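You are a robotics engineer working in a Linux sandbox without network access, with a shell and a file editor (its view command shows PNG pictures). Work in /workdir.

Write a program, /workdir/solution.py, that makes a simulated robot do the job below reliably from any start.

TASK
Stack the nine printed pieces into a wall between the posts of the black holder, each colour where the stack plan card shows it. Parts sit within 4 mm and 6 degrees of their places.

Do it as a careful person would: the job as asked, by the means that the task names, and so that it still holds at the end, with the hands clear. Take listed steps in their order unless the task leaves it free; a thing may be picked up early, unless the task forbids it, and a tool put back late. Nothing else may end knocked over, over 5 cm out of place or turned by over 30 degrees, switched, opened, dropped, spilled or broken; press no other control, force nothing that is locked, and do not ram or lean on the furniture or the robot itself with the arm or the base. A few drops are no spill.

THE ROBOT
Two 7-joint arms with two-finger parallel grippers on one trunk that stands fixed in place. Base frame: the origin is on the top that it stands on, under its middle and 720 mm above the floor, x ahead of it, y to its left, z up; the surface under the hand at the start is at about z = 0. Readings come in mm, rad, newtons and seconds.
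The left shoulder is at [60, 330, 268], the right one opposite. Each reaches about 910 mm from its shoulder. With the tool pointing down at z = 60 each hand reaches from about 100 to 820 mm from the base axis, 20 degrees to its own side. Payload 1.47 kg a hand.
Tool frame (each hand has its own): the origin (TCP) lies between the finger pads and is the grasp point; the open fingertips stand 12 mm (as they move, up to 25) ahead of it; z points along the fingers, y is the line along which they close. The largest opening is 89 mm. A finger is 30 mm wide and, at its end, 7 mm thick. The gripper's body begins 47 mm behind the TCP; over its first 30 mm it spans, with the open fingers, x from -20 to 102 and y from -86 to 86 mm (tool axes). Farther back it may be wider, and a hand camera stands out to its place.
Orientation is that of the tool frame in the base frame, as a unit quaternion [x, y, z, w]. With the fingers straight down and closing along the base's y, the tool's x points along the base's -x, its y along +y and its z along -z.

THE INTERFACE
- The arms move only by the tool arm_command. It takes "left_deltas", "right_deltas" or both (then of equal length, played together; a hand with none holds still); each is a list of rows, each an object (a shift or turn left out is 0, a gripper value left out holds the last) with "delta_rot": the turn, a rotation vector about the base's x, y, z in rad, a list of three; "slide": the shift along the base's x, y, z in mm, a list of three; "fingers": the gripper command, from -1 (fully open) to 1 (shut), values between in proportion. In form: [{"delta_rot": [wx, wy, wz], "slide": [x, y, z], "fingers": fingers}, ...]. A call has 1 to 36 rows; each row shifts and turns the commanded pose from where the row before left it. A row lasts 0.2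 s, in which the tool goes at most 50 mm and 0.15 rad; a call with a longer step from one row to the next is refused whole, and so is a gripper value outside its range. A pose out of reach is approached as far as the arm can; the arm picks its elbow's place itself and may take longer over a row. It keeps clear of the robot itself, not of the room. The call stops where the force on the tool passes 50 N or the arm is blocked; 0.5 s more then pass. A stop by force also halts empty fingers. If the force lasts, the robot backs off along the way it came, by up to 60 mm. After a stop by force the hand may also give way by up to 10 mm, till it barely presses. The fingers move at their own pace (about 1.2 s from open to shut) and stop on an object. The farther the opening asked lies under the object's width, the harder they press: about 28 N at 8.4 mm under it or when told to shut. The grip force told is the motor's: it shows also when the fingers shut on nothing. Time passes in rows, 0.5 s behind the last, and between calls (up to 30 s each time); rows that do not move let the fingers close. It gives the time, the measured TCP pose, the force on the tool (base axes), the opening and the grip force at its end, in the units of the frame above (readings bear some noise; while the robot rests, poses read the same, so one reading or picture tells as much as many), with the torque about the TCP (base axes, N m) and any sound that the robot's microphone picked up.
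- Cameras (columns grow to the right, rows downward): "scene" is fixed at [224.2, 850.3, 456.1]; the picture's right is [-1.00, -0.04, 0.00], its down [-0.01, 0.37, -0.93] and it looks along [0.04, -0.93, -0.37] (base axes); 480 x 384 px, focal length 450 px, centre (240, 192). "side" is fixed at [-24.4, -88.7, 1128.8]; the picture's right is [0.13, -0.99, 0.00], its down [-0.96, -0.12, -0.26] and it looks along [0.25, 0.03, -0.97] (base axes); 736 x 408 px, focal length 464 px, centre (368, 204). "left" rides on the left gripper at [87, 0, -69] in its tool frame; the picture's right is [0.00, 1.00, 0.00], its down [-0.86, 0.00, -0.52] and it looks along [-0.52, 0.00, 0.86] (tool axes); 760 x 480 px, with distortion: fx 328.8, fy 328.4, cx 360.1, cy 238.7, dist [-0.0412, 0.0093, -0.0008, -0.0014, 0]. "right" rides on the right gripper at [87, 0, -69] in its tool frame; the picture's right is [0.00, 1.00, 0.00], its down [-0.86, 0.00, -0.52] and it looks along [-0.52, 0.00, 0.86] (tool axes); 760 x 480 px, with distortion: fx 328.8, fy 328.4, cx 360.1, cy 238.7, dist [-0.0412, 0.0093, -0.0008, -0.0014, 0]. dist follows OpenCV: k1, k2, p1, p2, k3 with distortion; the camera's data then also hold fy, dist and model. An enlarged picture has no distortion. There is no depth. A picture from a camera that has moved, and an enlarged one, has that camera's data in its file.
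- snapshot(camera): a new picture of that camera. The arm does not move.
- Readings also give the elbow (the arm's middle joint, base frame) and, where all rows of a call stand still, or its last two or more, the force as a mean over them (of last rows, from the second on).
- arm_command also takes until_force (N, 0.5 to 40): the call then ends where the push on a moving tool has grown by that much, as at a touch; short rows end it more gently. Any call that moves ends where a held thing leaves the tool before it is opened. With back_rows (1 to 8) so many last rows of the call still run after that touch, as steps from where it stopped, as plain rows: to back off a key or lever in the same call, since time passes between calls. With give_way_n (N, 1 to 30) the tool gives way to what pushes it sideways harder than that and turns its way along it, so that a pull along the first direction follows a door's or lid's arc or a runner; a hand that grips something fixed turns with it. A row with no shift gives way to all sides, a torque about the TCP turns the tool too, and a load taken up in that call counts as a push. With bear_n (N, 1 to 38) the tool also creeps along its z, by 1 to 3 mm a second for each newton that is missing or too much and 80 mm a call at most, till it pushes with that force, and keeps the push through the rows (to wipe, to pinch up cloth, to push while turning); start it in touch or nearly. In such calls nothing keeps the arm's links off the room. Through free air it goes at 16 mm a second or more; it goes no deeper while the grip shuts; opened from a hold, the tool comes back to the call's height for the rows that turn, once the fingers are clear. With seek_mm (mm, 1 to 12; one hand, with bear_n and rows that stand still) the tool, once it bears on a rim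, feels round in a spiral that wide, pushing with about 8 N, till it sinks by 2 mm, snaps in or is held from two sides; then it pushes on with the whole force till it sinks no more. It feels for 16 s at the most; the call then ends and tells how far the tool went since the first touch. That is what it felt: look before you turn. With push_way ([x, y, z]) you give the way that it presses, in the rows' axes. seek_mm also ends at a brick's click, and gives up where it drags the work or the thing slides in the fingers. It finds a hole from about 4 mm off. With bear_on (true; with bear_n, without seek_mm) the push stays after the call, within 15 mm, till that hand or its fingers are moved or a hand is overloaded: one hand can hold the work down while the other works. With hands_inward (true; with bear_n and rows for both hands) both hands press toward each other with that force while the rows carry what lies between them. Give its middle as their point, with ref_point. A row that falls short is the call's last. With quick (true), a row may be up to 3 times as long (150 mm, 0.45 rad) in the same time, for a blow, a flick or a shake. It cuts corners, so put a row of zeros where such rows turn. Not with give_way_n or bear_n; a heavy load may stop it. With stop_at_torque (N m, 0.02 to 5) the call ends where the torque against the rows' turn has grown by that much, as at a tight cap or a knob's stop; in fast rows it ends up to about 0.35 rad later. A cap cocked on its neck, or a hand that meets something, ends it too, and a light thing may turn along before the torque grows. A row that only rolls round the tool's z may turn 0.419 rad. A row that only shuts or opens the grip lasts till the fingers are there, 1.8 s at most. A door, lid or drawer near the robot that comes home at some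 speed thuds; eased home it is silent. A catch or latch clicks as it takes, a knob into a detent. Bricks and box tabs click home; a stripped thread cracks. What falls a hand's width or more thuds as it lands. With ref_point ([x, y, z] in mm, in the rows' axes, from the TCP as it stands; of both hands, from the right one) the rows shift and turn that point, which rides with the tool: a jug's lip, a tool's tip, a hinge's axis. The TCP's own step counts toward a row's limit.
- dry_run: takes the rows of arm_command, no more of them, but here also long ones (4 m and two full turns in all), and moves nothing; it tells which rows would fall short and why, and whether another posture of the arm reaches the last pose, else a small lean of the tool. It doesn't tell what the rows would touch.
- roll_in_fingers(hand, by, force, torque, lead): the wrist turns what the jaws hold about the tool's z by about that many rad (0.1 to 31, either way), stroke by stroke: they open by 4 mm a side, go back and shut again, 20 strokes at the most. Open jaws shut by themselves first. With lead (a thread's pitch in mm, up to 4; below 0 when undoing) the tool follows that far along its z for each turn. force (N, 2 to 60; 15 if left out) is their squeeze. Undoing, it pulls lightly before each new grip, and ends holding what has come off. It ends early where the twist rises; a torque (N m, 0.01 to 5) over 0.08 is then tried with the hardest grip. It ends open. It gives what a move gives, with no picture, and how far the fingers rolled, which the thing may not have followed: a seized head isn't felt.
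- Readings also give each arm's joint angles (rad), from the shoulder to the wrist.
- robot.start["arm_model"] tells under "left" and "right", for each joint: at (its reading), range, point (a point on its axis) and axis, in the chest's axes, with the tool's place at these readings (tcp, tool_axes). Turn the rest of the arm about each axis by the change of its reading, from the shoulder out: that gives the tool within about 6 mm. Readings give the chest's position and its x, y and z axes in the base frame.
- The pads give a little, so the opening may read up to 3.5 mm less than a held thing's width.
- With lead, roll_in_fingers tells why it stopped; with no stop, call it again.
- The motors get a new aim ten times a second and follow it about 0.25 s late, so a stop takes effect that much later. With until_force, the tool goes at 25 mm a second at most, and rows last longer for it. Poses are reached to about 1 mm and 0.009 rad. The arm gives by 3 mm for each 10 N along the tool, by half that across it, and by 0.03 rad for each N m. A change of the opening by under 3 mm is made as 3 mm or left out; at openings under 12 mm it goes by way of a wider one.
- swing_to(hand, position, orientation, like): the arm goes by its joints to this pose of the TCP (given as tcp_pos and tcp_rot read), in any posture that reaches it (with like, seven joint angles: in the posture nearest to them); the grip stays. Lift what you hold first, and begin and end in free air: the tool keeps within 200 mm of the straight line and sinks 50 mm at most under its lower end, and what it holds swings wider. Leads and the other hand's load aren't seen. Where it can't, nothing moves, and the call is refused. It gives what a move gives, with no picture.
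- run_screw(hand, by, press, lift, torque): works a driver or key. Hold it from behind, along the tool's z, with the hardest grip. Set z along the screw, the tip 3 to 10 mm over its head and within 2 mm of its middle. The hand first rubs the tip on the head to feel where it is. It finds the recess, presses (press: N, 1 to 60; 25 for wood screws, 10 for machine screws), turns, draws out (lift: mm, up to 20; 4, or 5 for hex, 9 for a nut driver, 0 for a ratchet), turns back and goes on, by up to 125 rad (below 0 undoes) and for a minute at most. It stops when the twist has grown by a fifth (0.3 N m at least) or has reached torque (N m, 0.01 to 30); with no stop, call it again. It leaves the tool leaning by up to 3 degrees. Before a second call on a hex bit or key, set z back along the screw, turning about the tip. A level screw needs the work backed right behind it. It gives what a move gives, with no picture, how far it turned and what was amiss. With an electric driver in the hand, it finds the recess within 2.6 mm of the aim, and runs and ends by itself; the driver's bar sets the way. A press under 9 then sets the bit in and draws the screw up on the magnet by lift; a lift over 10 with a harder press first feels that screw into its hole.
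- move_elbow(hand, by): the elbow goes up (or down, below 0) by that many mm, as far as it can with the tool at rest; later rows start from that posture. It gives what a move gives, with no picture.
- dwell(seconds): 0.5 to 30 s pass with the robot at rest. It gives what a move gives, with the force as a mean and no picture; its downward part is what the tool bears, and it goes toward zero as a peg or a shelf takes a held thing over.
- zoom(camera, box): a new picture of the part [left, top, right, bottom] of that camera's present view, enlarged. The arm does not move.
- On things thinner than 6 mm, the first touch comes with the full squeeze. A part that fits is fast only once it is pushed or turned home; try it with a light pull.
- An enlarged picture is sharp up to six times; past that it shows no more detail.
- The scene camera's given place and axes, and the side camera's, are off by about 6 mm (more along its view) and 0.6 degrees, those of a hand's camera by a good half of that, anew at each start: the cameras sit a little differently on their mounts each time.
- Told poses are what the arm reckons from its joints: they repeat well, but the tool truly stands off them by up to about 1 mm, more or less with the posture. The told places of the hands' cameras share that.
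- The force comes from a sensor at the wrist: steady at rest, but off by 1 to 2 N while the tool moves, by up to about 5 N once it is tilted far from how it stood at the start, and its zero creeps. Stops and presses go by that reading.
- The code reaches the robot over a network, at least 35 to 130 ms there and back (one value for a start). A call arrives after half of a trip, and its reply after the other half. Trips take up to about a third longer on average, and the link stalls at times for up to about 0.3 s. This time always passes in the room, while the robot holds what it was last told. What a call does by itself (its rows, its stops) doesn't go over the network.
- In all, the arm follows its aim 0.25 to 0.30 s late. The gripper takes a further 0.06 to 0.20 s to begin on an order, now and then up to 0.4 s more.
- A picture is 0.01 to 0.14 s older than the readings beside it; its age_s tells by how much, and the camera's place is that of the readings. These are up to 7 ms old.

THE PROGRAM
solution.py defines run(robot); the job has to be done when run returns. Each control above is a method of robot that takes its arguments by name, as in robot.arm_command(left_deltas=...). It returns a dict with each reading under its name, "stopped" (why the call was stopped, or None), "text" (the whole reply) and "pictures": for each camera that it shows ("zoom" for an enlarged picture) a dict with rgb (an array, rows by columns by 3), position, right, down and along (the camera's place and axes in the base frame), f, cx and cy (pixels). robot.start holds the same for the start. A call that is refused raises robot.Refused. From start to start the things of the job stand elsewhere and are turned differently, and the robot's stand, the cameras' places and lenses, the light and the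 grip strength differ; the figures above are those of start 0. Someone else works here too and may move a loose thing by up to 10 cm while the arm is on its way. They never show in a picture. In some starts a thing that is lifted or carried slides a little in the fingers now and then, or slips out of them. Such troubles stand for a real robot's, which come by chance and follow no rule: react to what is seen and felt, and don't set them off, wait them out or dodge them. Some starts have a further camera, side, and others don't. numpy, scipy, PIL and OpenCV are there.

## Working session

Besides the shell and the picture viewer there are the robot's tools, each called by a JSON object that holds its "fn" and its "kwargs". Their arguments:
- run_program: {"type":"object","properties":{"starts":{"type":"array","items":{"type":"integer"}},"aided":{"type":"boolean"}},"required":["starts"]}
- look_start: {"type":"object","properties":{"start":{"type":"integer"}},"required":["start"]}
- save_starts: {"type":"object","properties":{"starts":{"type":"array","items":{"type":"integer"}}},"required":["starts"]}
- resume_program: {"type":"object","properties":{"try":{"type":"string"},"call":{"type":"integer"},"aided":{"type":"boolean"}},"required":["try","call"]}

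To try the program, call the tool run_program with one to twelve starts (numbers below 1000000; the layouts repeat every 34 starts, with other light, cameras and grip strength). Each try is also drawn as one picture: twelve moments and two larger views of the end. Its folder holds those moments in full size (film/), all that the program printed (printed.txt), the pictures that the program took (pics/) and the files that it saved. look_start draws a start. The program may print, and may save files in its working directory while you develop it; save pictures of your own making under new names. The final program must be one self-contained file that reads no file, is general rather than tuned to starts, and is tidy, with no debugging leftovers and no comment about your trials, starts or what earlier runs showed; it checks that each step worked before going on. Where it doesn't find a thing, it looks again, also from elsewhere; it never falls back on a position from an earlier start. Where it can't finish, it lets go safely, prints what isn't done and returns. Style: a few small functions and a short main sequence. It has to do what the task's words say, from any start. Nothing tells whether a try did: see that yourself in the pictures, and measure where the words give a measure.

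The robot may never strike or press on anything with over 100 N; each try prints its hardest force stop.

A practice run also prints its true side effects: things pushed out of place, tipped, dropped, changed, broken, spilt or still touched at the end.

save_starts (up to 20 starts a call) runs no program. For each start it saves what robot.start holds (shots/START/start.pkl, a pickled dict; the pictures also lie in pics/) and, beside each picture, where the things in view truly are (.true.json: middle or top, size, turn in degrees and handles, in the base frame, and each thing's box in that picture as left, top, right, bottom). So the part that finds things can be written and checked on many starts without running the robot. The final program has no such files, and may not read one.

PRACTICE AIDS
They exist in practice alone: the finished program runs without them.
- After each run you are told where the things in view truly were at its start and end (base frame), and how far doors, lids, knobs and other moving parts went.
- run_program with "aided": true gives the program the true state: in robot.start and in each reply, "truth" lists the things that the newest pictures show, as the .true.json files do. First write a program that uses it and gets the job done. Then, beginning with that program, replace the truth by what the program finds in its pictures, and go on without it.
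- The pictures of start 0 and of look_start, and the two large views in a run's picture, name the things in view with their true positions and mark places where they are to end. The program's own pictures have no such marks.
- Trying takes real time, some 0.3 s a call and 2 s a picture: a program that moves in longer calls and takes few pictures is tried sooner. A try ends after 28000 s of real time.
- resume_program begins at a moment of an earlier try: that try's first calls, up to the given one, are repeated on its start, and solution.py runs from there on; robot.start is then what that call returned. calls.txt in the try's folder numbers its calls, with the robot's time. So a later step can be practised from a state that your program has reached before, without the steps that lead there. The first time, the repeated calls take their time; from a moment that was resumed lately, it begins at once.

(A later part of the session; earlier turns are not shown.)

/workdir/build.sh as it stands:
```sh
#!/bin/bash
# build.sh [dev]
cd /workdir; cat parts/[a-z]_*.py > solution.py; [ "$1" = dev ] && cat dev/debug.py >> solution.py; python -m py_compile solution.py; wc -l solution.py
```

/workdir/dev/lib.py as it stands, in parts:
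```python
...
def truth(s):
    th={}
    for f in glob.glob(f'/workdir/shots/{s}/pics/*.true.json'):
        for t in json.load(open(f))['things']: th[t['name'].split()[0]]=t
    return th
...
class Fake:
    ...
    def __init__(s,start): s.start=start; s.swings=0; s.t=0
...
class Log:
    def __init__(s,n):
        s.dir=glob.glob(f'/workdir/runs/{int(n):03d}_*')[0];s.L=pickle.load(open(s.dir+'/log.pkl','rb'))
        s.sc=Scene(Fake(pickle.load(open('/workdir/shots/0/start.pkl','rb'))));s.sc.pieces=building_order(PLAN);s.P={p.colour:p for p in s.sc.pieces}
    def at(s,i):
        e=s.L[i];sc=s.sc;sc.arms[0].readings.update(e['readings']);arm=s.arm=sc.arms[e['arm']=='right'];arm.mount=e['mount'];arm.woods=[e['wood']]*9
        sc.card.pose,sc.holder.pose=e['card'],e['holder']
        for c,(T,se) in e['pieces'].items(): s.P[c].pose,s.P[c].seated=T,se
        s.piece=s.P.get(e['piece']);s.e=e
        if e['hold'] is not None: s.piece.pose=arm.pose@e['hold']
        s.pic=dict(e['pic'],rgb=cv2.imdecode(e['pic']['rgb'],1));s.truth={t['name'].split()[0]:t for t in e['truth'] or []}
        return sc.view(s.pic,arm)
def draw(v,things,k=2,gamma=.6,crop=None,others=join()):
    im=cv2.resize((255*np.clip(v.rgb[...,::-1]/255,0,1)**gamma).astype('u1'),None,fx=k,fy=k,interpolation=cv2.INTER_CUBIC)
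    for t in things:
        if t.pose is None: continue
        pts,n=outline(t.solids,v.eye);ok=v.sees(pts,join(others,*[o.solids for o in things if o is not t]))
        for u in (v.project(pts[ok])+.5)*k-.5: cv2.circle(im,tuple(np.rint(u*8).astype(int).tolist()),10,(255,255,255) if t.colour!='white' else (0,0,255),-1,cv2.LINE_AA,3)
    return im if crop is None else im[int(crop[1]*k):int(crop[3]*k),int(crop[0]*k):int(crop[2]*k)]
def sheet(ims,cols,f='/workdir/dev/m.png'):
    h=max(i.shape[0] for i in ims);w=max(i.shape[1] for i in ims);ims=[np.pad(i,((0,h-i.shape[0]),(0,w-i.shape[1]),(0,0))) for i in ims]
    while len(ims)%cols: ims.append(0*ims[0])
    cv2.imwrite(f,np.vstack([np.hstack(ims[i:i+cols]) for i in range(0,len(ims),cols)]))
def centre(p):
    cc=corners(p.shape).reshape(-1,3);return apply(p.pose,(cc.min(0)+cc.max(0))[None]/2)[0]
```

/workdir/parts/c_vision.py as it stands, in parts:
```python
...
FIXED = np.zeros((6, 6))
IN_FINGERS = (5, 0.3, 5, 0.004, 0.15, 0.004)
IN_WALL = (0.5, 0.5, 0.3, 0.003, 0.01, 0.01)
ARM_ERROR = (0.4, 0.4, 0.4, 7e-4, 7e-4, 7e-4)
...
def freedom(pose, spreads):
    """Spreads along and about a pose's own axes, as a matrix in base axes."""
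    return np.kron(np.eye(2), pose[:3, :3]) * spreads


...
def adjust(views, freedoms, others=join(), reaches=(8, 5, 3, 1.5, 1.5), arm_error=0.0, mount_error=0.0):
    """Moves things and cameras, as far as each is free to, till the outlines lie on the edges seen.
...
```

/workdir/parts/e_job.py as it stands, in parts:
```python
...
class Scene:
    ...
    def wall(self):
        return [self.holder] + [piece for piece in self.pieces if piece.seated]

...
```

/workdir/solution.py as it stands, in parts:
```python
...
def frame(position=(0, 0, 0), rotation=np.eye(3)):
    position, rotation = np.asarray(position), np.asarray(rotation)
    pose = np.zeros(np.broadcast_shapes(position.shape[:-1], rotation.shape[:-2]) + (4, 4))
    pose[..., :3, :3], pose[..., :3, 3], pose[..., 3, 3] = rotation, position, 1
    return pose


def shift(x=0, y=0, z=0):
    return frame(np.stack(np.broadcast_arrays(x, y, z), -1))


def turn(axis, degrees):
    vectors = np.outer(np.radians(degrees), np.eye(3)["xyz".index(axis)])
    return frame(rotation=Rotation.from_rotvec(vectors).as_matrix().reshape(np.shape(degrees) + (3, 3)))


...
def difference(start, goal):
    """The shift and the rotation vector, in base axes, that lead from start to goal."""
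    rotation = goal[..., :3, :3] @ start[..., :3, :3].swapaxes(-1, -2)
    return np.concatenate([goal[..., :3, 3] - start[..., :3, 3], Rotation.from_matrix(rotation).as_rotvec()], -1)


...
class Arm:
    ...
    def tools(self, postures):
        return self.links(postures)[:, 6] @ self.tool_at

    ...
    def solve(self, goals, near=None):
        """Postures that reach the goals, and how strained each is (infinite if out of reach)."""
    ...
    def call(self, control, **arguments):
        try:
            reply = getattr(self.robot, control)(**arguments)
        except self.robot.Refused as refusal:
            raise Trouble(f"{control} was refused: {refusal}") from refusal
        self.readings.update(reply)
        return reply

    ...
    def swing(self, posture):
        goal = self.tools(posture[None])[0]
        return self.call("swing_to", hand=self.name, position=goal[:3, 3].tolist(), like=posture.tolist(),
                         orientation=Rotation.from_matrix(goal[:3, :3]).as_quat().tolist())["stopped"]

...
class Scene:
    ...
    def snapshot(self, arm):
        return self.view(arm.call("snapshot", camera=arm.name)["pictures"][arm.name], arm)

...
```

```bash
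cd /workdir; sed 's/stopped in row \([0-9]*\).*/STOP \1/' runs/008_start0/trace.txt | grep -v swing_to | tail -n +12 | cut -c1-130 | awk '/arm_command/{printf "%s %s %s %s %s %s %s %s %s\n",$1,$5,$6,$7,$8,$9,$10,$11,$12;next}{print}' | tail -n +62 | head -150
```

```text
#70 w=43.2 F=[-0.1 -0.1 0. ]   
      slide [ -0.02  -0.61 -59.9 ] err [ 0.42  0.51 -0.   -0.    0.   -0.08]
#71 w=27.2 F=[-0.4 -0.2 0.1]    
#72 w=27.2 F=[-0.2 -0.4 -0.4]    
      slide [ 0.  0. 50.] err [-0.2  -0.6   0.2   0.    0.    0.09]
  #75 pic 17 snapshot set_in_wall/check_hold
      hold change [ 0.99  1.2  -1.02  0.04  0.45  0.01] reckon [-0.66 -0.02 -0.41 -0.01  0.01  0.03]
      seat [ 0.  0. -0.  0.  0.  0.]
#76 w=27.2 F=[-0.5 -0.4 -0.1]    
      slide [ 59.57   0.38 -10.21] err [ 1.03  0.02 -0.09  0.09 -0.04  0.37]
#77 w=27.2 F=[-0.2 -0.4 -0.2]    
      slide [-1.03  7.98  0.09] err [-0.87 -0.08 -0.09  0.   -0.12 -0.11]
  #78 pic 18 snapshot set_in_wall/check_hold
      hold change [ 1.01  1.38 -1.55  0.1   0.22  0.05] reckon [-0.85 -0.   -0.46  0.    0.01  0.03]
#79 w=27.2 F=[-0.1 -0.3 -0.2]    
      slide [  0.89   0.08 -12.41] err [ 0.21  0.12  0.41  0.09 -0.04 -0.11]
#80 w=27.2 F=[-0.3 -0.4 0.3] STOP 7  
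      slide [-0.21 -0.12 -7.41] err [ 0.31  0.12  1.41  0.09 -0.04 -0.11]
  #81 pic 19 snapshot set_in_wall/check_hold
      hold change [ 1.09  1.39 -1.78  0.08  0.73 -0.02] reckon [-0.77 -0.   -0.51 -0.    0.01  0.03]
#82 w=43.2 F=[-0.4 -0.2 0.1]    
#83 w=43.2 F=[-0.4 -0.3 0.1]    
      slide [-0.1 -0.1 70. ] err [-0.1   0.6   0.4  -0.08 -0.08 -0.  ]
  #84 pic 20 snapshot set_in_wall
PLAN orange left cost 12.8 at [336.63 174.74  13.53] tilt 0 w 27.0 -> [402.22 210.38  13.68] 0
  #87 pic 21 snapshot pick
#88 w=43.2 F=[-0.2 -0.7 0.2]    
      slide [ 0.43  0.19 -9.87] err [-1.03  0.01 -0.23  0.1  -0.06 -0.08]
#89 w=43.2 F=[-0.2 -0.4 -0.1]    
      slide [  1.03  -0.01 -59.77] err [ 0.97 -0.19 -0.33  0.1  -0.06 -0.08]
#90 w=27.5 F=[-0.3 -0.3 0.1]    
#91 w=27.5 F=[-0.2 -0.5 -0.5]    
      slide [ 0.  0. 50.] err [-0.2  0.5 -0.3  0.   0.   0. ]
  #93 pic 22 snapshot set_on_table/check_hold
      hold change [-0.43 -0.15 -0.61 -0.01  0.22 -0.13] reckon [ 0.  0.  0. -0. -0.  0.]
#94 w=27.5 F=[-0.2 -0.3 -0.1]    
      slide [ -0.38  -0.31 -43.76] err [-0.42 -0.09  0.36 -0.07 -0.07 -0.15]
#95 w=27.5 F=[-0.3 -0.4 0. ] STOP 7 
      slide [ 0.42  0.09 -7.36] err [ 0.58 -0.29  0.56 -0.07 -0.07 -0.15]
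#96 w=43.2 F=[-0.2 -0.4 -0.1]    
#97 w=43.2 F=[-0.5 -0.4 -0.3]    
      slide [-0.2 -0.  70. ] err [-0.2   0.1   0.6   0.4   0.41  0.16]
  #98 pic 23 snapshot set_on_table
PLAN orange right cost 17.6 at [403.22 209.94  13.68] tilt 60 w 27.0 -> [162.26 -89.65  20.38] 30
#101 w=43.2 F=[-0.4 -0.3 0.3]    
  #105 pic 24 snapshot pick
#106 w=43.2 F=[ 0.6 -0.9 -0.4]   
      slide [ 7.96  1.09 -5.24] err [-0.46 -0.59 -0.06 -0.08 -0.    0.41]
#107 w=43.2 F=[ 0.8 -1. -0.6]   
      slide [ 52.39   2.22 -29.94] err [ 0.81 -0.02 -1.06  0.01 -0.   -0.2 ]
#108 w=27.2 F=[ 0.7 -1.1 -0.8]   
#109 w=27.2 F=[ 0.5 -0.9 -0.9]   
      slide [ 0.  0. 50.] err [ 0.  -1.1  0.3 -0.   0.1  0. ]
  #112 pic 25 snapshot set_on_table/check_hold
      hold change [ 0.55 -0.15  0.36  0.   -0.78 -0.06] reckon [ 0.  0.  0. -0.  0. -0.]
#113 w=27.2 F=[ 0.2 -0.1 0.1]   
      slide [ -0.28   0.43 -44.31] err [-0.42 -0.03 -0.59 -0.19 -0.04  0.04]
#114 w=27.2 F=[ 0.1 -0.6 1. ] STOP 6
      slide [ 0.42  0.03 -6.41] err [ 0.18  0.37  1.11 -0.12  0.04  0.02]
#115 w=43.2 F=[-0.2 -0.5 0.2]    
#116 w=43.2 F=[ 0.3 -0.7 0.5]   
      slide [-7.52 34.39 60.5 ] err [ 0.12 -0.09  0.2   0.1  -0.05  0.09]
  #117 pic 26 snapshot set_on_table
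PLAN orange right cost 4.0 at [162.42 -89.04  20.39] tilt 15 w 27.0 -> wall 15
  #119 pic 27 snapshot pick
#120 w=43.2 F=[-0.6 0. 0.3]    
      slide [-1.71 -0.91 -9.38] err [ 0.11  0.31 -0.02 -0.17  0.25  0.5 ]
#121 w=43.2 F=[-0.6 -0.1 0.2]    
      slide [-15.27  -3.67 -57.93] err [-0.83 -0.03  0.93  0.29 -0.17  0.09]
#122 w=27.2 F=[-0.5 -0.3 0.5]    
#123 w=27.2 F=[-0.6 -0.3 -0.3]    
      slide [ 0.  0. 50.] err [-0.7 -0.8 -0.6  0.   0.   0. ]
  #125 pic 28 snapshot set_in_wall/check_hold
      hold change [ 0.21 -0.92 -1.28 -0.14 -1.19 -0.08] reckon [-0.51 -0.04 -1.09  0.02  0.02 -0.02]
      seat [ 0.  0. -0.  0.  0.  0.]
#126 w=27.2 F=[-0.2 -0.1 -0.5]    
      slide [ 59.09  -0.22 -11.61] err [-0.29 -0.38 -0.99 -0.05  0.12 -0.04]
#127 w=27.2 F=[-0.3 0. -0.1]    
      slide [ 0.29 -7.62  0.99] err [-0.39 -0.18  0.11 -0.04 -0.04 -0.02]
  #128 pic 29 snapshot set_in_wall/check_hold
      hold change [ 0.9  -0.63 -1.72 -0.04 -1.13 -0.08] reckon [-0.46  0.45 -0.27  0.01  0.    0.01]
#129 w=27.2 F=[-0.4 -0.2 -0.1]    
      slide [  0.43   0.19 -34.11] err [-0.23  0.01  0.91 -0.05  0.12 -0.04]
#130 w=27.2 F=[-0.3 -0.2 0.2] STOP 7  
      slide [ 0.23 -0.01 -7.91] err [ 0.07  0.31  1.81 -0.05  0.12 -0.04]
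  #131 pic 30 snapshot set_in_wall/check_hold
      hold change [ 1.1  -0.98 -1.54 -0.03  0.24 -0.04] reckon [-0.85  0.3  -0.56  0.01  0.01  0.  ]
#132 w=42.5 F=[-0.2 -0.1 -0.1]    
#133 w=42.5 F=[-0.6 0. -0.2]    
      slide [ 0.38 17.86 67.68] err [-0.58 -0.06 -0.18  0.24 -0.22  0.19]
  #134 pic 31 snapshot set_in_wall
PLAN pink right cost 18.1 at [ 334.38 -459.6    13.5 ] tilt 45 w 27.0 -> [ 322.29 -429.63   34.47] 45
  #136 pic 32 snapshot pick
#137 w=42.5 F=[ 0. -0.1 0.8]   
      slide [-2.83 -8.67 -6.89] err [-0.77  0.07 -0.41 -0.03  0.34  0.24]
#138 w=42.5 F=[-0.1 -0.1 0.9]    
      slide [-12.89 -40.23 -42.02] err [-0.11 -1.07  0.62 -0.03 -0.16  0.09]
#139 w=27.2 F=[-0.3 -0.2 0.9]    
#140 w=27.2 F=[-0.2 0. 0.4]    
      slide [ 0.  0. 50.] err [-0.5   0.3  -0.3   0.04  0.03  0.09]
  #143 pic 33 snapshot set_on_table/check_hold
      hold change [ 0.47 -0.24 -0.69  0.03 -0.35 -0.06] reckon [ 0.  0.  0.  0. -0. -0.]
#144 w=27.2 F=[-0.5 -0.7 -1.3]    
      slide [  0.41   0.58 -43.94] err [-0.41  0.62  0.34  0.1  -0.31 -0.01]
#145 w=27.2 F=[-0.7 -0.4 -0.5] STOP 7  
      slide [ 0.41 -0.62 -7.34] err [ 1.39  0.02  0.94  0.12  0.19 -0.16]
#146 w=43.2 F=[-0.7 -0.5 -1. ]   
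#147 w=43.2 F=[-0.7 -0.6 -1.2]    
      slide [-18.47 -45.94  49.48] err [-0.43 -0.26  0.52 -0.18  0.    0.08]
  #148 pic 34 snapshot set_on_table
PLAN pink right cost 7.1 at [ 324.04 -430.06   34.48] tilt 45 w 27.0 -> wall 45
  #150 pic 35 snapshot pick
#151 w=43.2 F=[-0.9 -0.1 0.5]    
      slide [-9.14  0.37 -7.54] err [ 0.04  0.13 -0.96 -0.05  0.18  0.17]
#152 w=43.2 F=[-0.7 -0.2 0.2]    
      slide [-37.96  18.9  -41.46] err [ 0.26  0.7  -0.44 -0.05  0.18  0.17]
#153 w=27.2 F=[-1. 0.1 0.7]    
#154 w=27.2 F=[-0.9 0.2 -0.5]    
      slide [ 0.  0. 50.] err [-0.2   0.1  -0.1  -0.1   0.02  0.04]
  #157 pic 36 snapshot set_in_wall/check_hold
      hold change [ 1.02 -0.28  0.48 -0.01  0.07 -0.05] reckon [ 0.1  -0.54  0.12 -0.02  0.01 -0.  ]
      seat [ 0.1 -0.  -0.2  0.   0.   0. ]
#158 w=27.2 F=[ 0.2 -0.1 0.1]   
      slide [60.35 -0.99 -9.99] err [ 0.65 -0.41 -0.51 -0.32 -0.14 -0.13]
#159 w=27.2 F=[0. 3.9 1.3]    
      slide [-0.65 -7.59  0.51] err [0.05 1.89 0.79 0.55 0.13 0.1 ]
  #160 pic 37 snapshot set_in_wall/check_hold
      hold change [ 1.05  0.04  0.63 -0.   -0.36 -0.04] reckon [-0.16 -0.7   0.32 -0.02  0.01 -0.  ]
#161 w=27.2 F=[-0.1 5.7 1.9]    
      slide [  0.02  -1.88 -62.79] err [-0.12  1.88  1.59  0.58 -0.05  0.09]
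#162 w=27.2 F=[0.3 0. 0.4] STOP 7  
      slide [ 0.12 -1.88 -8.59] err [-0.42  2.18  2.99  0.18 -0.24  0.26]
  #163 pic 38 snapshot set_in_wall/check_hold
      hold change [ 0.31 -0.01  1.02  0.01 -1.7  -0.03] reckon [-0.09 -0.63  0.75 -0.01 -0.   -0.  ]
#164 w=42.8 F=[0.1 0.1 0.7]    
#165 w=42.8 F=[0.3 0. 0.6]    
      slide [-0.35 49.19 49.81] err [-0.95  0.51  0.89  0.    0.    0.  ]
  #166 pic 39 snapshot set_in_wall
PLAN purple right cost 15.9 at [ 158.96 -405.81   13.5 ] tilt 30 w 55.0 -> [ 362.29 -429.62   41.51] 60
#167 w=70.8 F=[ 0.3 -0.3 0.6]   
  #170 pic 40 snapshot pick
#171 w=70.8 F=[-1.2 0. 0. ]   
      slide [-1.37  4.6  -8.2 ] err [ 0.27  0.4   0.4   0.01 -0.05  0.02]
#172 w=70.8 F=[-0.7 -0.4 -0.1]    
      slide [-12.54  26.98 -52.36] err [-0.66  0.02 -0.74  0.01 -0.05  0.02]
#173 w=55.2 F=[-0.8 -0.4 -0.2]    
#174 w=55.2 F=[-0.8 -0.1 -1.1]    
      slide [ 0.  0. 50.] err [-0.1  0.3  0.1  0.   0.   0. ]
PLAN purple right cost 14.4 at [ 159.14 -405.63   63.6 ] tilt 45 w 55.0 -> [ 342.3  -469.63   41.48] 45
#175 w=71.2 F=[-0.7 -0.1 -0.4]    
```

```bash
cd /workdir; python - <<'E'
p='dev/lib.py';s=open(p).read()
s=s.replace("def __init__(s,n):","def __init__(s,n,st='*'):").replace("{int(n):03d}_*'","{int(n):03d}_start{st}'")
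open(p,'w').write(s)
E
cat > dev/show.py <<'E'
from lib import *
# show.py run start cols scale idx...
g=Log(sys.argv[1],sys.argv[2]);ims=[]
idx=[i for a in sys.argv[5:] for i in ([j for j,e in enumerate(g.L) if a in e['where']] if a[0].isalpha() else range(int(a.split('-')[0]),int(a.split('-')[-1])+1))]
for i in idx:
    v=g.at(i);im=cv2.resize((255*np.clip(v.rgb[...,::-1]/255,0,1)**.8).astype('u1'),None,fx=float(sys.argv[4]),fy=float(sys.argv[4]),interpolation=cv2.INTER_AREA)
    cv2.putText(im,f"{i} {g.e['where'][-22:]}",(4,im.shape[0]-6),0,.5,(255,255,255),1);ims.append(im)
sheet(ims,int(sys.argv[3]))
E
python dev/show.py 8 4 4 .6 set_in_wall
```

```text
(no output)
```

View /workdir/dev/m.png

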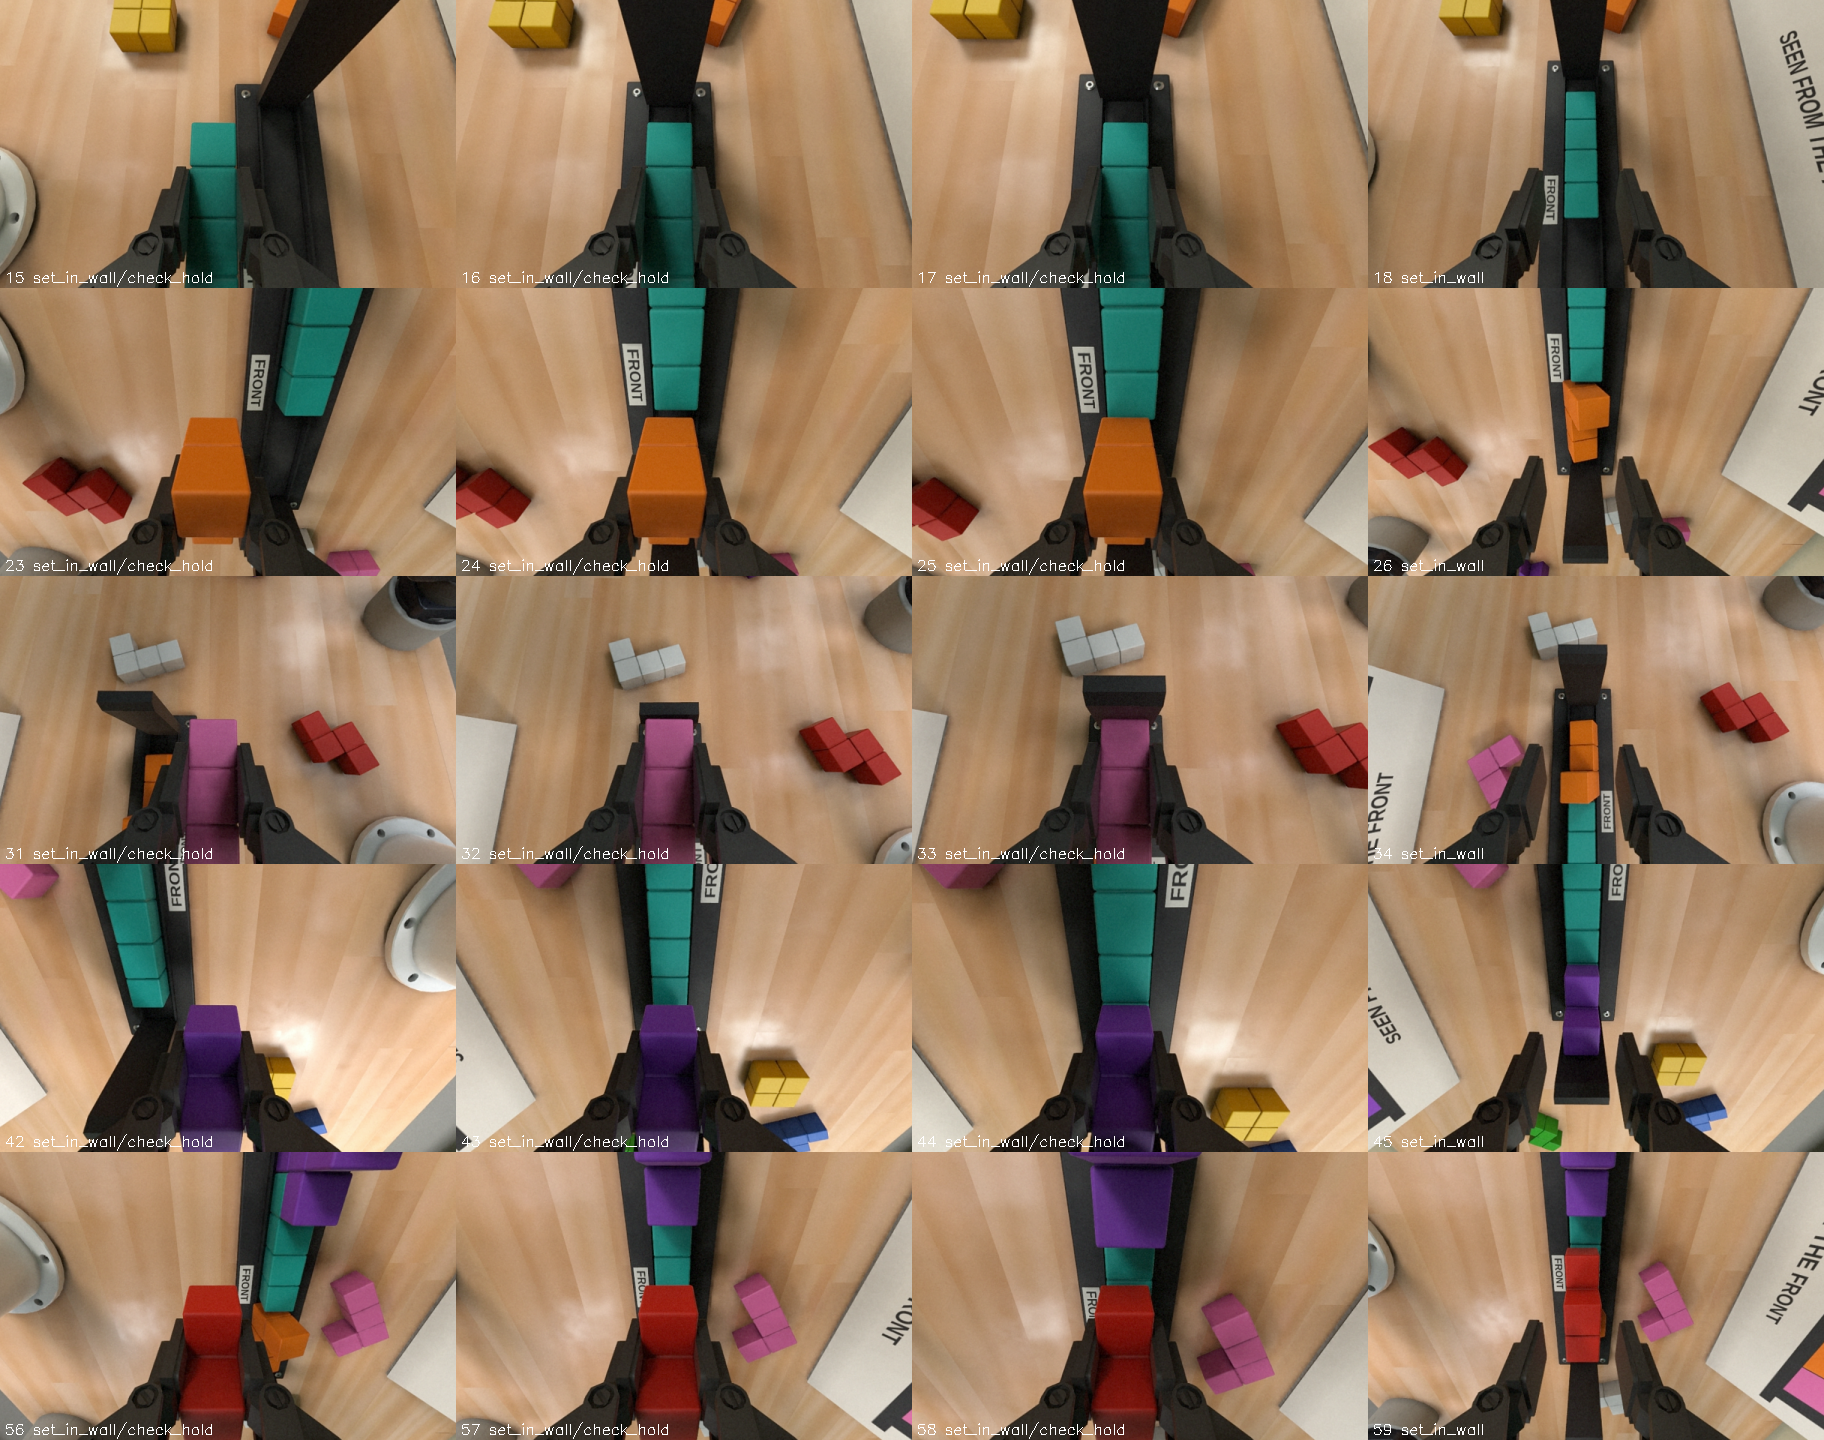

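```bash
cd /workdir; cat parts/[a-e]_*.py > solution.py; cat >> solution.py <<'E'
def run(robot):
    np.set_printoptions(precision=2,suppress=True,linewidth=200)
    F=open('trace.txt','w')
    sc=Scene(robot);a=sc.arms[0]
    G=shift(280,200,200)@turn('z',70)@turn('y',180)
    q=a.solve(G[None])[0][0];a.swing(q);C=a.tools(q[None])[0]
    def e(tag):
        g=difference(C,a.pose);print(tag,g[:3],np.degrees(g[3:]),a.readings['time_s'],file=F)
    def rows(*ds):
        nonlocal C
        r=a.call('arm_command',left_deltas=[{'slide':list(map(float,d))} for d in ds]);C=frame(np.sum(ds,0))@C;return r
    e('swing')
    for k in range(2): a.call('dwell',seconds=1);e('dwell')
    for k in range(2): r=rows((0,0,0));e('zero')
    print(r['text'],[k for k in r],file=F)
    for k in range(8): rows((.3,0,0));e('+x.3')
    for k in range(5): rows((-.3,0,0));e('-x.3')
    for k in range(3): rows(*[(0,0,-3)]*5);e('down');rows(*[(0,0,0)]*5);e(' wait')
    for k in range(3): rows((0,20,0));e('y20')
    for t in range(4):
        goal=shift(*sc.random.uniform(-20,20,3))@a.pose
        rows(difference(C,goal)[:3]);o=[]
        for k in range(4):
            d=difference(a.pose,goal)[:3];o.append(-d);rows(d*.7)
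        print('servo',*o,'cmd-goal',difference(goal,C)[:3],file=F)
    for b in([240,0,480,480],[200,100,520,420],[0,0,760,480],[160,150,560,400]):
        p=robot.zoom(camera='left',box=b)['pictures']['zoom'];print(b,p['rgb'].shape,{k:v for k,v in p.items() if k!='rgb'},file=F)
    p=robot.snapshot(camera='left')['pictures']['left'];print({k:v for k,v in p.items() if k!='rgb'},file=F)
E
```

```text
(no output)
```

{"fn": "run_program", "kwargs": {"starts": [0], "aided": true}}

```text
start 0: the program ran to its end; ended at 46 s after 52 calls; force stops 0; side effects: none; picture: runs/009_start0/film.png
truly, at the start (base frame, mm): teal straight piece middle [460.0, 143.0, 14.0], turned -71.0 degrees; purple t-shaped piece middle [166.0, -403.0, 14.0], turned 24.0 degrees; orange l-shaped piece middle [328.0, 180.0, 14.0], turned 111.0 degrees; pink l-shaped piece middle [330.0, -452.0, 14.0], turned -109.0 degrees; red zigzag piece middle [174.0, -249.0, 14.0], turned -126.0 degrees; green zigzag piece middle [404.0, 315.0, 14.0], turned 5.0 degrees; blue t-shaped piece middle [238.0, 303.0, 14.0], turned 177.0 degrees; white l-shaped piece middle [349.0, -296.0, 14.0], turned 94.0 degrees; yellow square piece middle [173.0, 156.0, 14.0], turned 16.0 degrees; stack plan card middle [525.0, -181.0, 133.0], turned -88.0 degrees
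truly, at the end (base frame, mm): teal straight piece middle [460.0, 143.0, 14.0], turned -71.0 degrees; purple t-shaped piece middle [166.0, -403.0, 14.0], turned 24.0 degrees; orange l-shaped piece middle [328.0, 180.0, 14.0], turned 111.0 degrees; pink l-shaped piece middle [330.0, -452.0, 14.0], turned -109.0 degrees; red zigzag piece middle [174.0, -249.0, 14.0], turned -126.0 degrees; green zigzag piece middle [404.0, 315.0, 14.0], turned 5.0 degrees; blue t-shaped piece middle [238.0, 303.0, 14.0], turned 177.0 degrees; white l-shaped piece middle [349.0, -296.0, 14.0], turned 94.0 degrees; yellow square piece middle [173.0, 156.0, 14.0], turned 16.0 degrees; stack plan card middle [525.0, -181.0, 133.0], turned -88.0 degrees
```

```bash
cd /workdir; cat runs/009*/trace.txt | cut -c1-900
```

```text
swing [-0.4  0.4 -0. ] [ 0.25  0.04 -0.11] 2.3
dwell [-0.2  0.4  0.3] [ 0.19  0.13 -0.2 ] 3.9
dwell [-0.2  0.4  0.3] [ 0.19  0.13 -0.2 ] 5.5
zero [-0.2  0.4  0.3] [ 0.19  0.13 -0.2 ] 6.2
zero [-0.2  0.4  0.3] [ 0.19  0.13 -0.2 ] 7.0
time_s: 7.0
left_tcp_pos: [279.8, 200.4, 200.3]
left_tcp_rot: [-0.572, 0.82, 0.002, 0.0]
left_wrist_force: [0.0, -0.1, 0.2]
left_mean force: [0.03, -0.06, 0.15]
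left_ft_torque: [0.02, 0.0, 0.01]
left_gripper_width: 88.8
left_gripper_force: 0.0
left_joint angles: [0.541, -0.761, -0.007, 2.752, -0.007, 1.154, -1.384]
left_elbow: [-80.0, 414.9, 515.9]
right_tcp_pos: [549.7, -330.0, 329.9]
right_tcp_rot: [0.001, 1.0, 0.0, 0.001]
right_wrist_force: [-0.1, 0.0, 0.1]
right_mean force: [-0.05, 0.04, 0.05]
right_ft_torque: [0.0, -0.02, 0.0]
right_gripper_width: 88.8
right_gripper_force: 0.2
right_joint angles: [1.808, -0.485, -1.489, 1.684, -0.485, 1.506, -2.775]
right_elbow: [141.9, -447.3, 529.0]
left joints allow a turn about the tool's z of: [2.967, -5.411]
chest position: [0.0, 0.0, 268.0]
chest axes: [[1.0, 0.0, 0.0], [0.0, 1.0, 0.0], [0.0, 0.0, 1.0]] ['stopped', 'text', 'time_s', 'left_tcp_pos', 'left_tcp_rot', 'left_wrist_force', 'left_mean force', 'left_ft_torque', 'left_gripper_width', 'left_gripper_force', 'left_joint angles', 'left_elbow', 'right_tcp_pos', 'right_tcp_rot', 'right_wrist_force', 'right_mean force', 'right_ft_torque', 'right_gripper_width', 'right_gripper_force', 'right_joint angles', 'right_elbow', "left joints allow a turn about the tool's z of", 'chest position', 'chest axes', 'truth', 'pictures']
+x.3 [-0.5  0.4  0.3] [ 0.19  0.13 -0.2 ] 7.8
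+x.3 [-0.8  0.4  0.3] [ 0.19  0.13 -0.2 ] 8.7
+x.3 [0.1 0.3 0.4] [ 0.19  0.13 -0.2 ] 9.4
+x.3 [-0.2  0.3  0.4] [ 0.19  0.13 -0.2 ] 10.2
+x.3 [-0.5  0.3  0.3] [ 0.19  0.13 -0.2 ] 11.1
+x.3 [-0.   0.4  0.2] [ 0.19  0.13 -0.2 ] 11.9
+x.3 [-0.3  0.4  0.2] [ 0.19  0.13 -0.2 ] 12.7
+x.3 [-0.6  0.4  0.2] [ 0.19  0.13 -0.2 ] 13.5
-x.3 [-0.3  0.4  0.2] [ 0.19  0.13 -0.2 ] 14.3
-x.3 [-0.   0.4  0.2] [ 0.19  0.13 -0.2 ] 15.1
-x.3 [0.3 0.4 0.2] [ 0.19  0.13 -0.2 ] 15.8
-x.3 [-0.2  0.4  0.1] [ 0.19  0.13 -0.2 ] 16.6
-x.3 [0.2 0.4 0.2] [ 0.19  0.13 -0.2 ] 17.4
down [0.1 0.2 0.2] [ 0.19  0.13 -0.2 ] 19.0
 wait [0.1 0.2 0.4] [ 0.19  0.13 -0.2 ] 20.6
down [-0.1  0.1  0.1] [ 0.19  0.13 -0.2 ] 22.2
 wait [-0.   0.   0.3] [ 0.19  0.13 -0.2 ] 23.8
down [ 0.1  0.  -0.2] [ 0.19  0.13 -0.2 ] 25.4
 wait [ 0.2 -0.1  0.1] [ 0.19  0.13 -0.2 ] 27.0
y20 [-0.5 -0.3 -0. ] [ 0.09  0.07 -0.2 ] 27.8
y20 [ 0.2 -0.5  0.3] [-0.  -0.  -0.2] 28.6
y20 [-1.   0.1 -0.6] [-0.16  0.03 -0.2 ] 29.4
servo [-0.38  0.51 -0.04] [ 0.72 -0.29  0.26] [-0.48 -0.29 -0.14] [-0.38 -0.29 -0.14] cmd-goal [0.36 0.26 0.04]
servo [ 0.14 -0.23 -0.61] [0.24 0.47 0.59] [ 0.14 -0.43  0.19] [ 0.04 -0.33  0.09] cmd-goal [-0.39  0.37 -0.18]
servo [-0.17  0.82 -0.54] [ 0.03 -0.28  0.36] [ 0.03 -0.28  0.36] [ 0.03 -0.28  0.36] cmd-goal [ 0.04  0.01 -0.36]
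servo [ 0.4   0.17 -0.21] [ 0.2   0.07 -0.21] [ 0.2   0.07 -0.21] [ 0.2   0.07 -0.21] cmd-goal [-0.69 -0.25  0.59]
[240, 0, 480, 480] (479, 760, 3) {'position': array([256.5, 202.6, 203.9]), 'right': array([-0.94,  0.35,  0.  ]), 'down': array([0.3 , 0.8 , 0.52]), 'along': array([ 0.18,  0.49, -0.86]), 'f': 319.3, 'cx': 379.6, 'cy': 237.6, 'age_s': 0.037}
[200, 100, 520, 420] (479, 760, 3) {'position': array([256.5, 202.6, 203.9]), 'right': array([-0.94,  0.35,  0.  ]), 'down': array([0.3 , 0.8 , 0.52]), 'along': array([ 0.18,  0.49, -0.86]), 'f': 481.5, 'cx': 379.3, 'cy': 206.6, 'age_s': 0.017}
[0, 0, 760, 480] (479, 760, 3) {'position': array([256.5, 202.6, 203.9]), 'right': array([-0.94,  0.35,  0.  ]), 'down': array([0.3 , 0.8 , 0.52]), 'along': array([ 0.18,  0.49, -0.86]), 'f': 311.6, 'cx': 357.6, 'cy': 237.2, 'age_s': 0.02}
[160, 150, 560, 400] (479, 760, 3) {'position': array([256.5, 202.6, 203.9]), 'right': array([-0.94,  0.35,  0.  ]), 'down': array([0.3 , 0.8 , 0.52]), 'along': array([ 0.18,  0.49, -0.86]), 'f': 610.2, 'cx': 378.9, 'cy': 169.4, 'age_s': 0.023}
{'position': array([256.5, 202.6, 203.9]), 'right': array([-0.94,  0.35,  0.  ]), 'down': array([0.3 , 0.8 , 0.52]), 'along': array([ 0.18,  0.49, -0.86]), 'f': 328.8, 'cx': 360.1, 'cy': 238.7, 'fy': 328.4, 'dist': array([-0.04,  0.01, -0.  , -0.  ,  0.  ]), 'model': 'radial', 'age_s': 0.037}
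```

```bash
cd /workdir
python dev/show.py 8 4 5 .5 pick set_on_table; python - <<'E'
import cv2
im=cv2.imread('/workdir/dev/m.png');print(im.shape);cv2.imwrite('/workdir/dev/m.png',im[480:1920])
E
```

```text
(1440, 1900, 3)
```

View /workdir/dev/m.png

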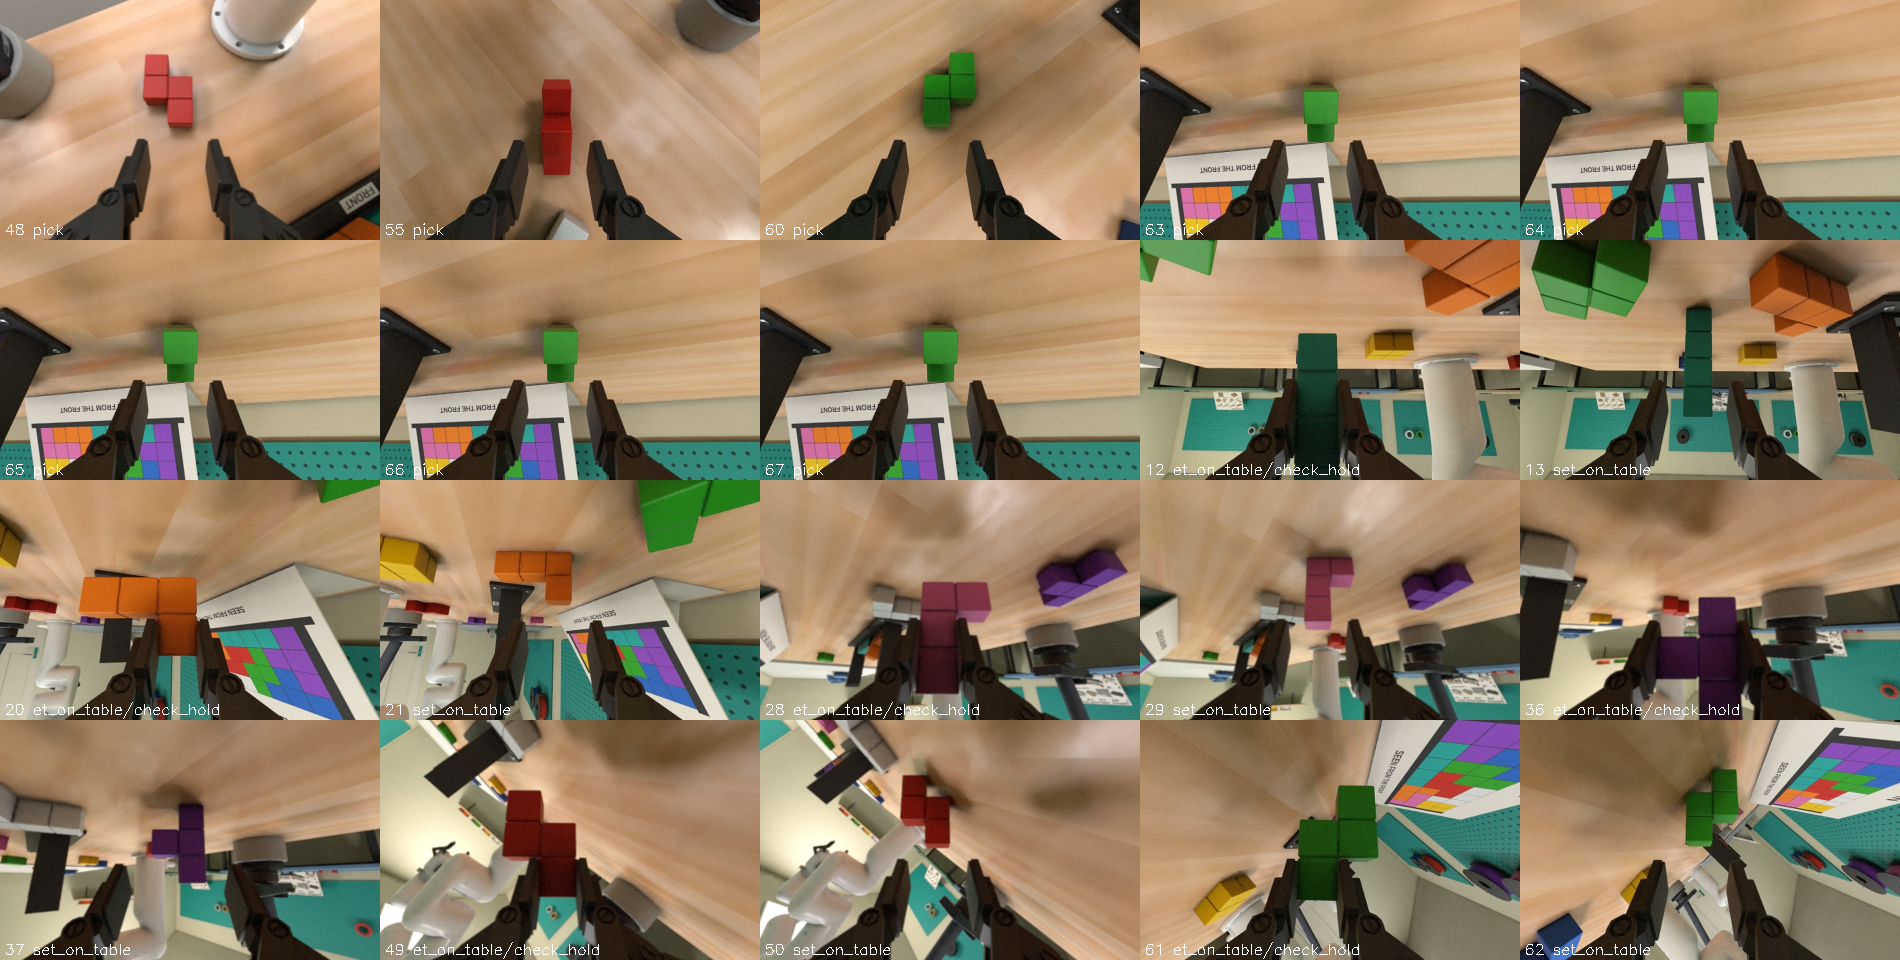

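```bash
cd /workdir; cat > dev/t4.py <<'E'
from lib import *
np.set_printoptions(precision=2)
g=Log(8,0);ims=[]
for i in(36,37,38,39):
    v=g.at(i);sc=g.sc;p=g.piece;arm=g.arm
    fr={t:FIXED if t is sc.holder else freedom(t.pose,IN_WALL) for t in sc.wall()}
    if i<39: fr[p]=freedom(arm.pose,IN_FINGERS)
    adjust([v],fr,arm_error=np.array(ARM_ERROR),reaches=(4,3,2,1.5,1.5))
    ims.append(draw(v,list(fr),2.2,crop=(230,0,490,480) if i>36 else (130,0,440,480)))
    print(i,[(c,g.truth[c]['centre'],centre(g.P[c])) for c in('pink','orange') if c in g.truth],g.truth['pink']['tilt'])
sheet(ims,4)
E
python dev/t4.py
```

```text
36 [('pink', [222.0, -127.0, 114.0], array([ 222.05, -125.77,  113.64])), ('orange', [282.0, -106.0, 36.0], array([ 282.37, -105.74,   35.51]))] 90
37 [('pink', [283.0, -134.0, 104.0], array([ 282.33, -132.54,  104.16])), ('orange', [282.0, -106.0, 36.0], array([ 282.37, -105.74,   35.51]))] 90
38 [('pink', [283.0, -133.0, 38.0], array([ 282.13, -132.13,   36.35])), ('orange', [282.0, -105.0, 36.0], array([ 282.37, -105.74,   35.51]))] 90
39 [('pink', [283.0, -133.0, 36.0], array([ 282.65, -132.98,   35.33])), ('orange', [282.0, -105.0, 36.0], array([ 282.12, -104.97,   35.58]))] 90
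```

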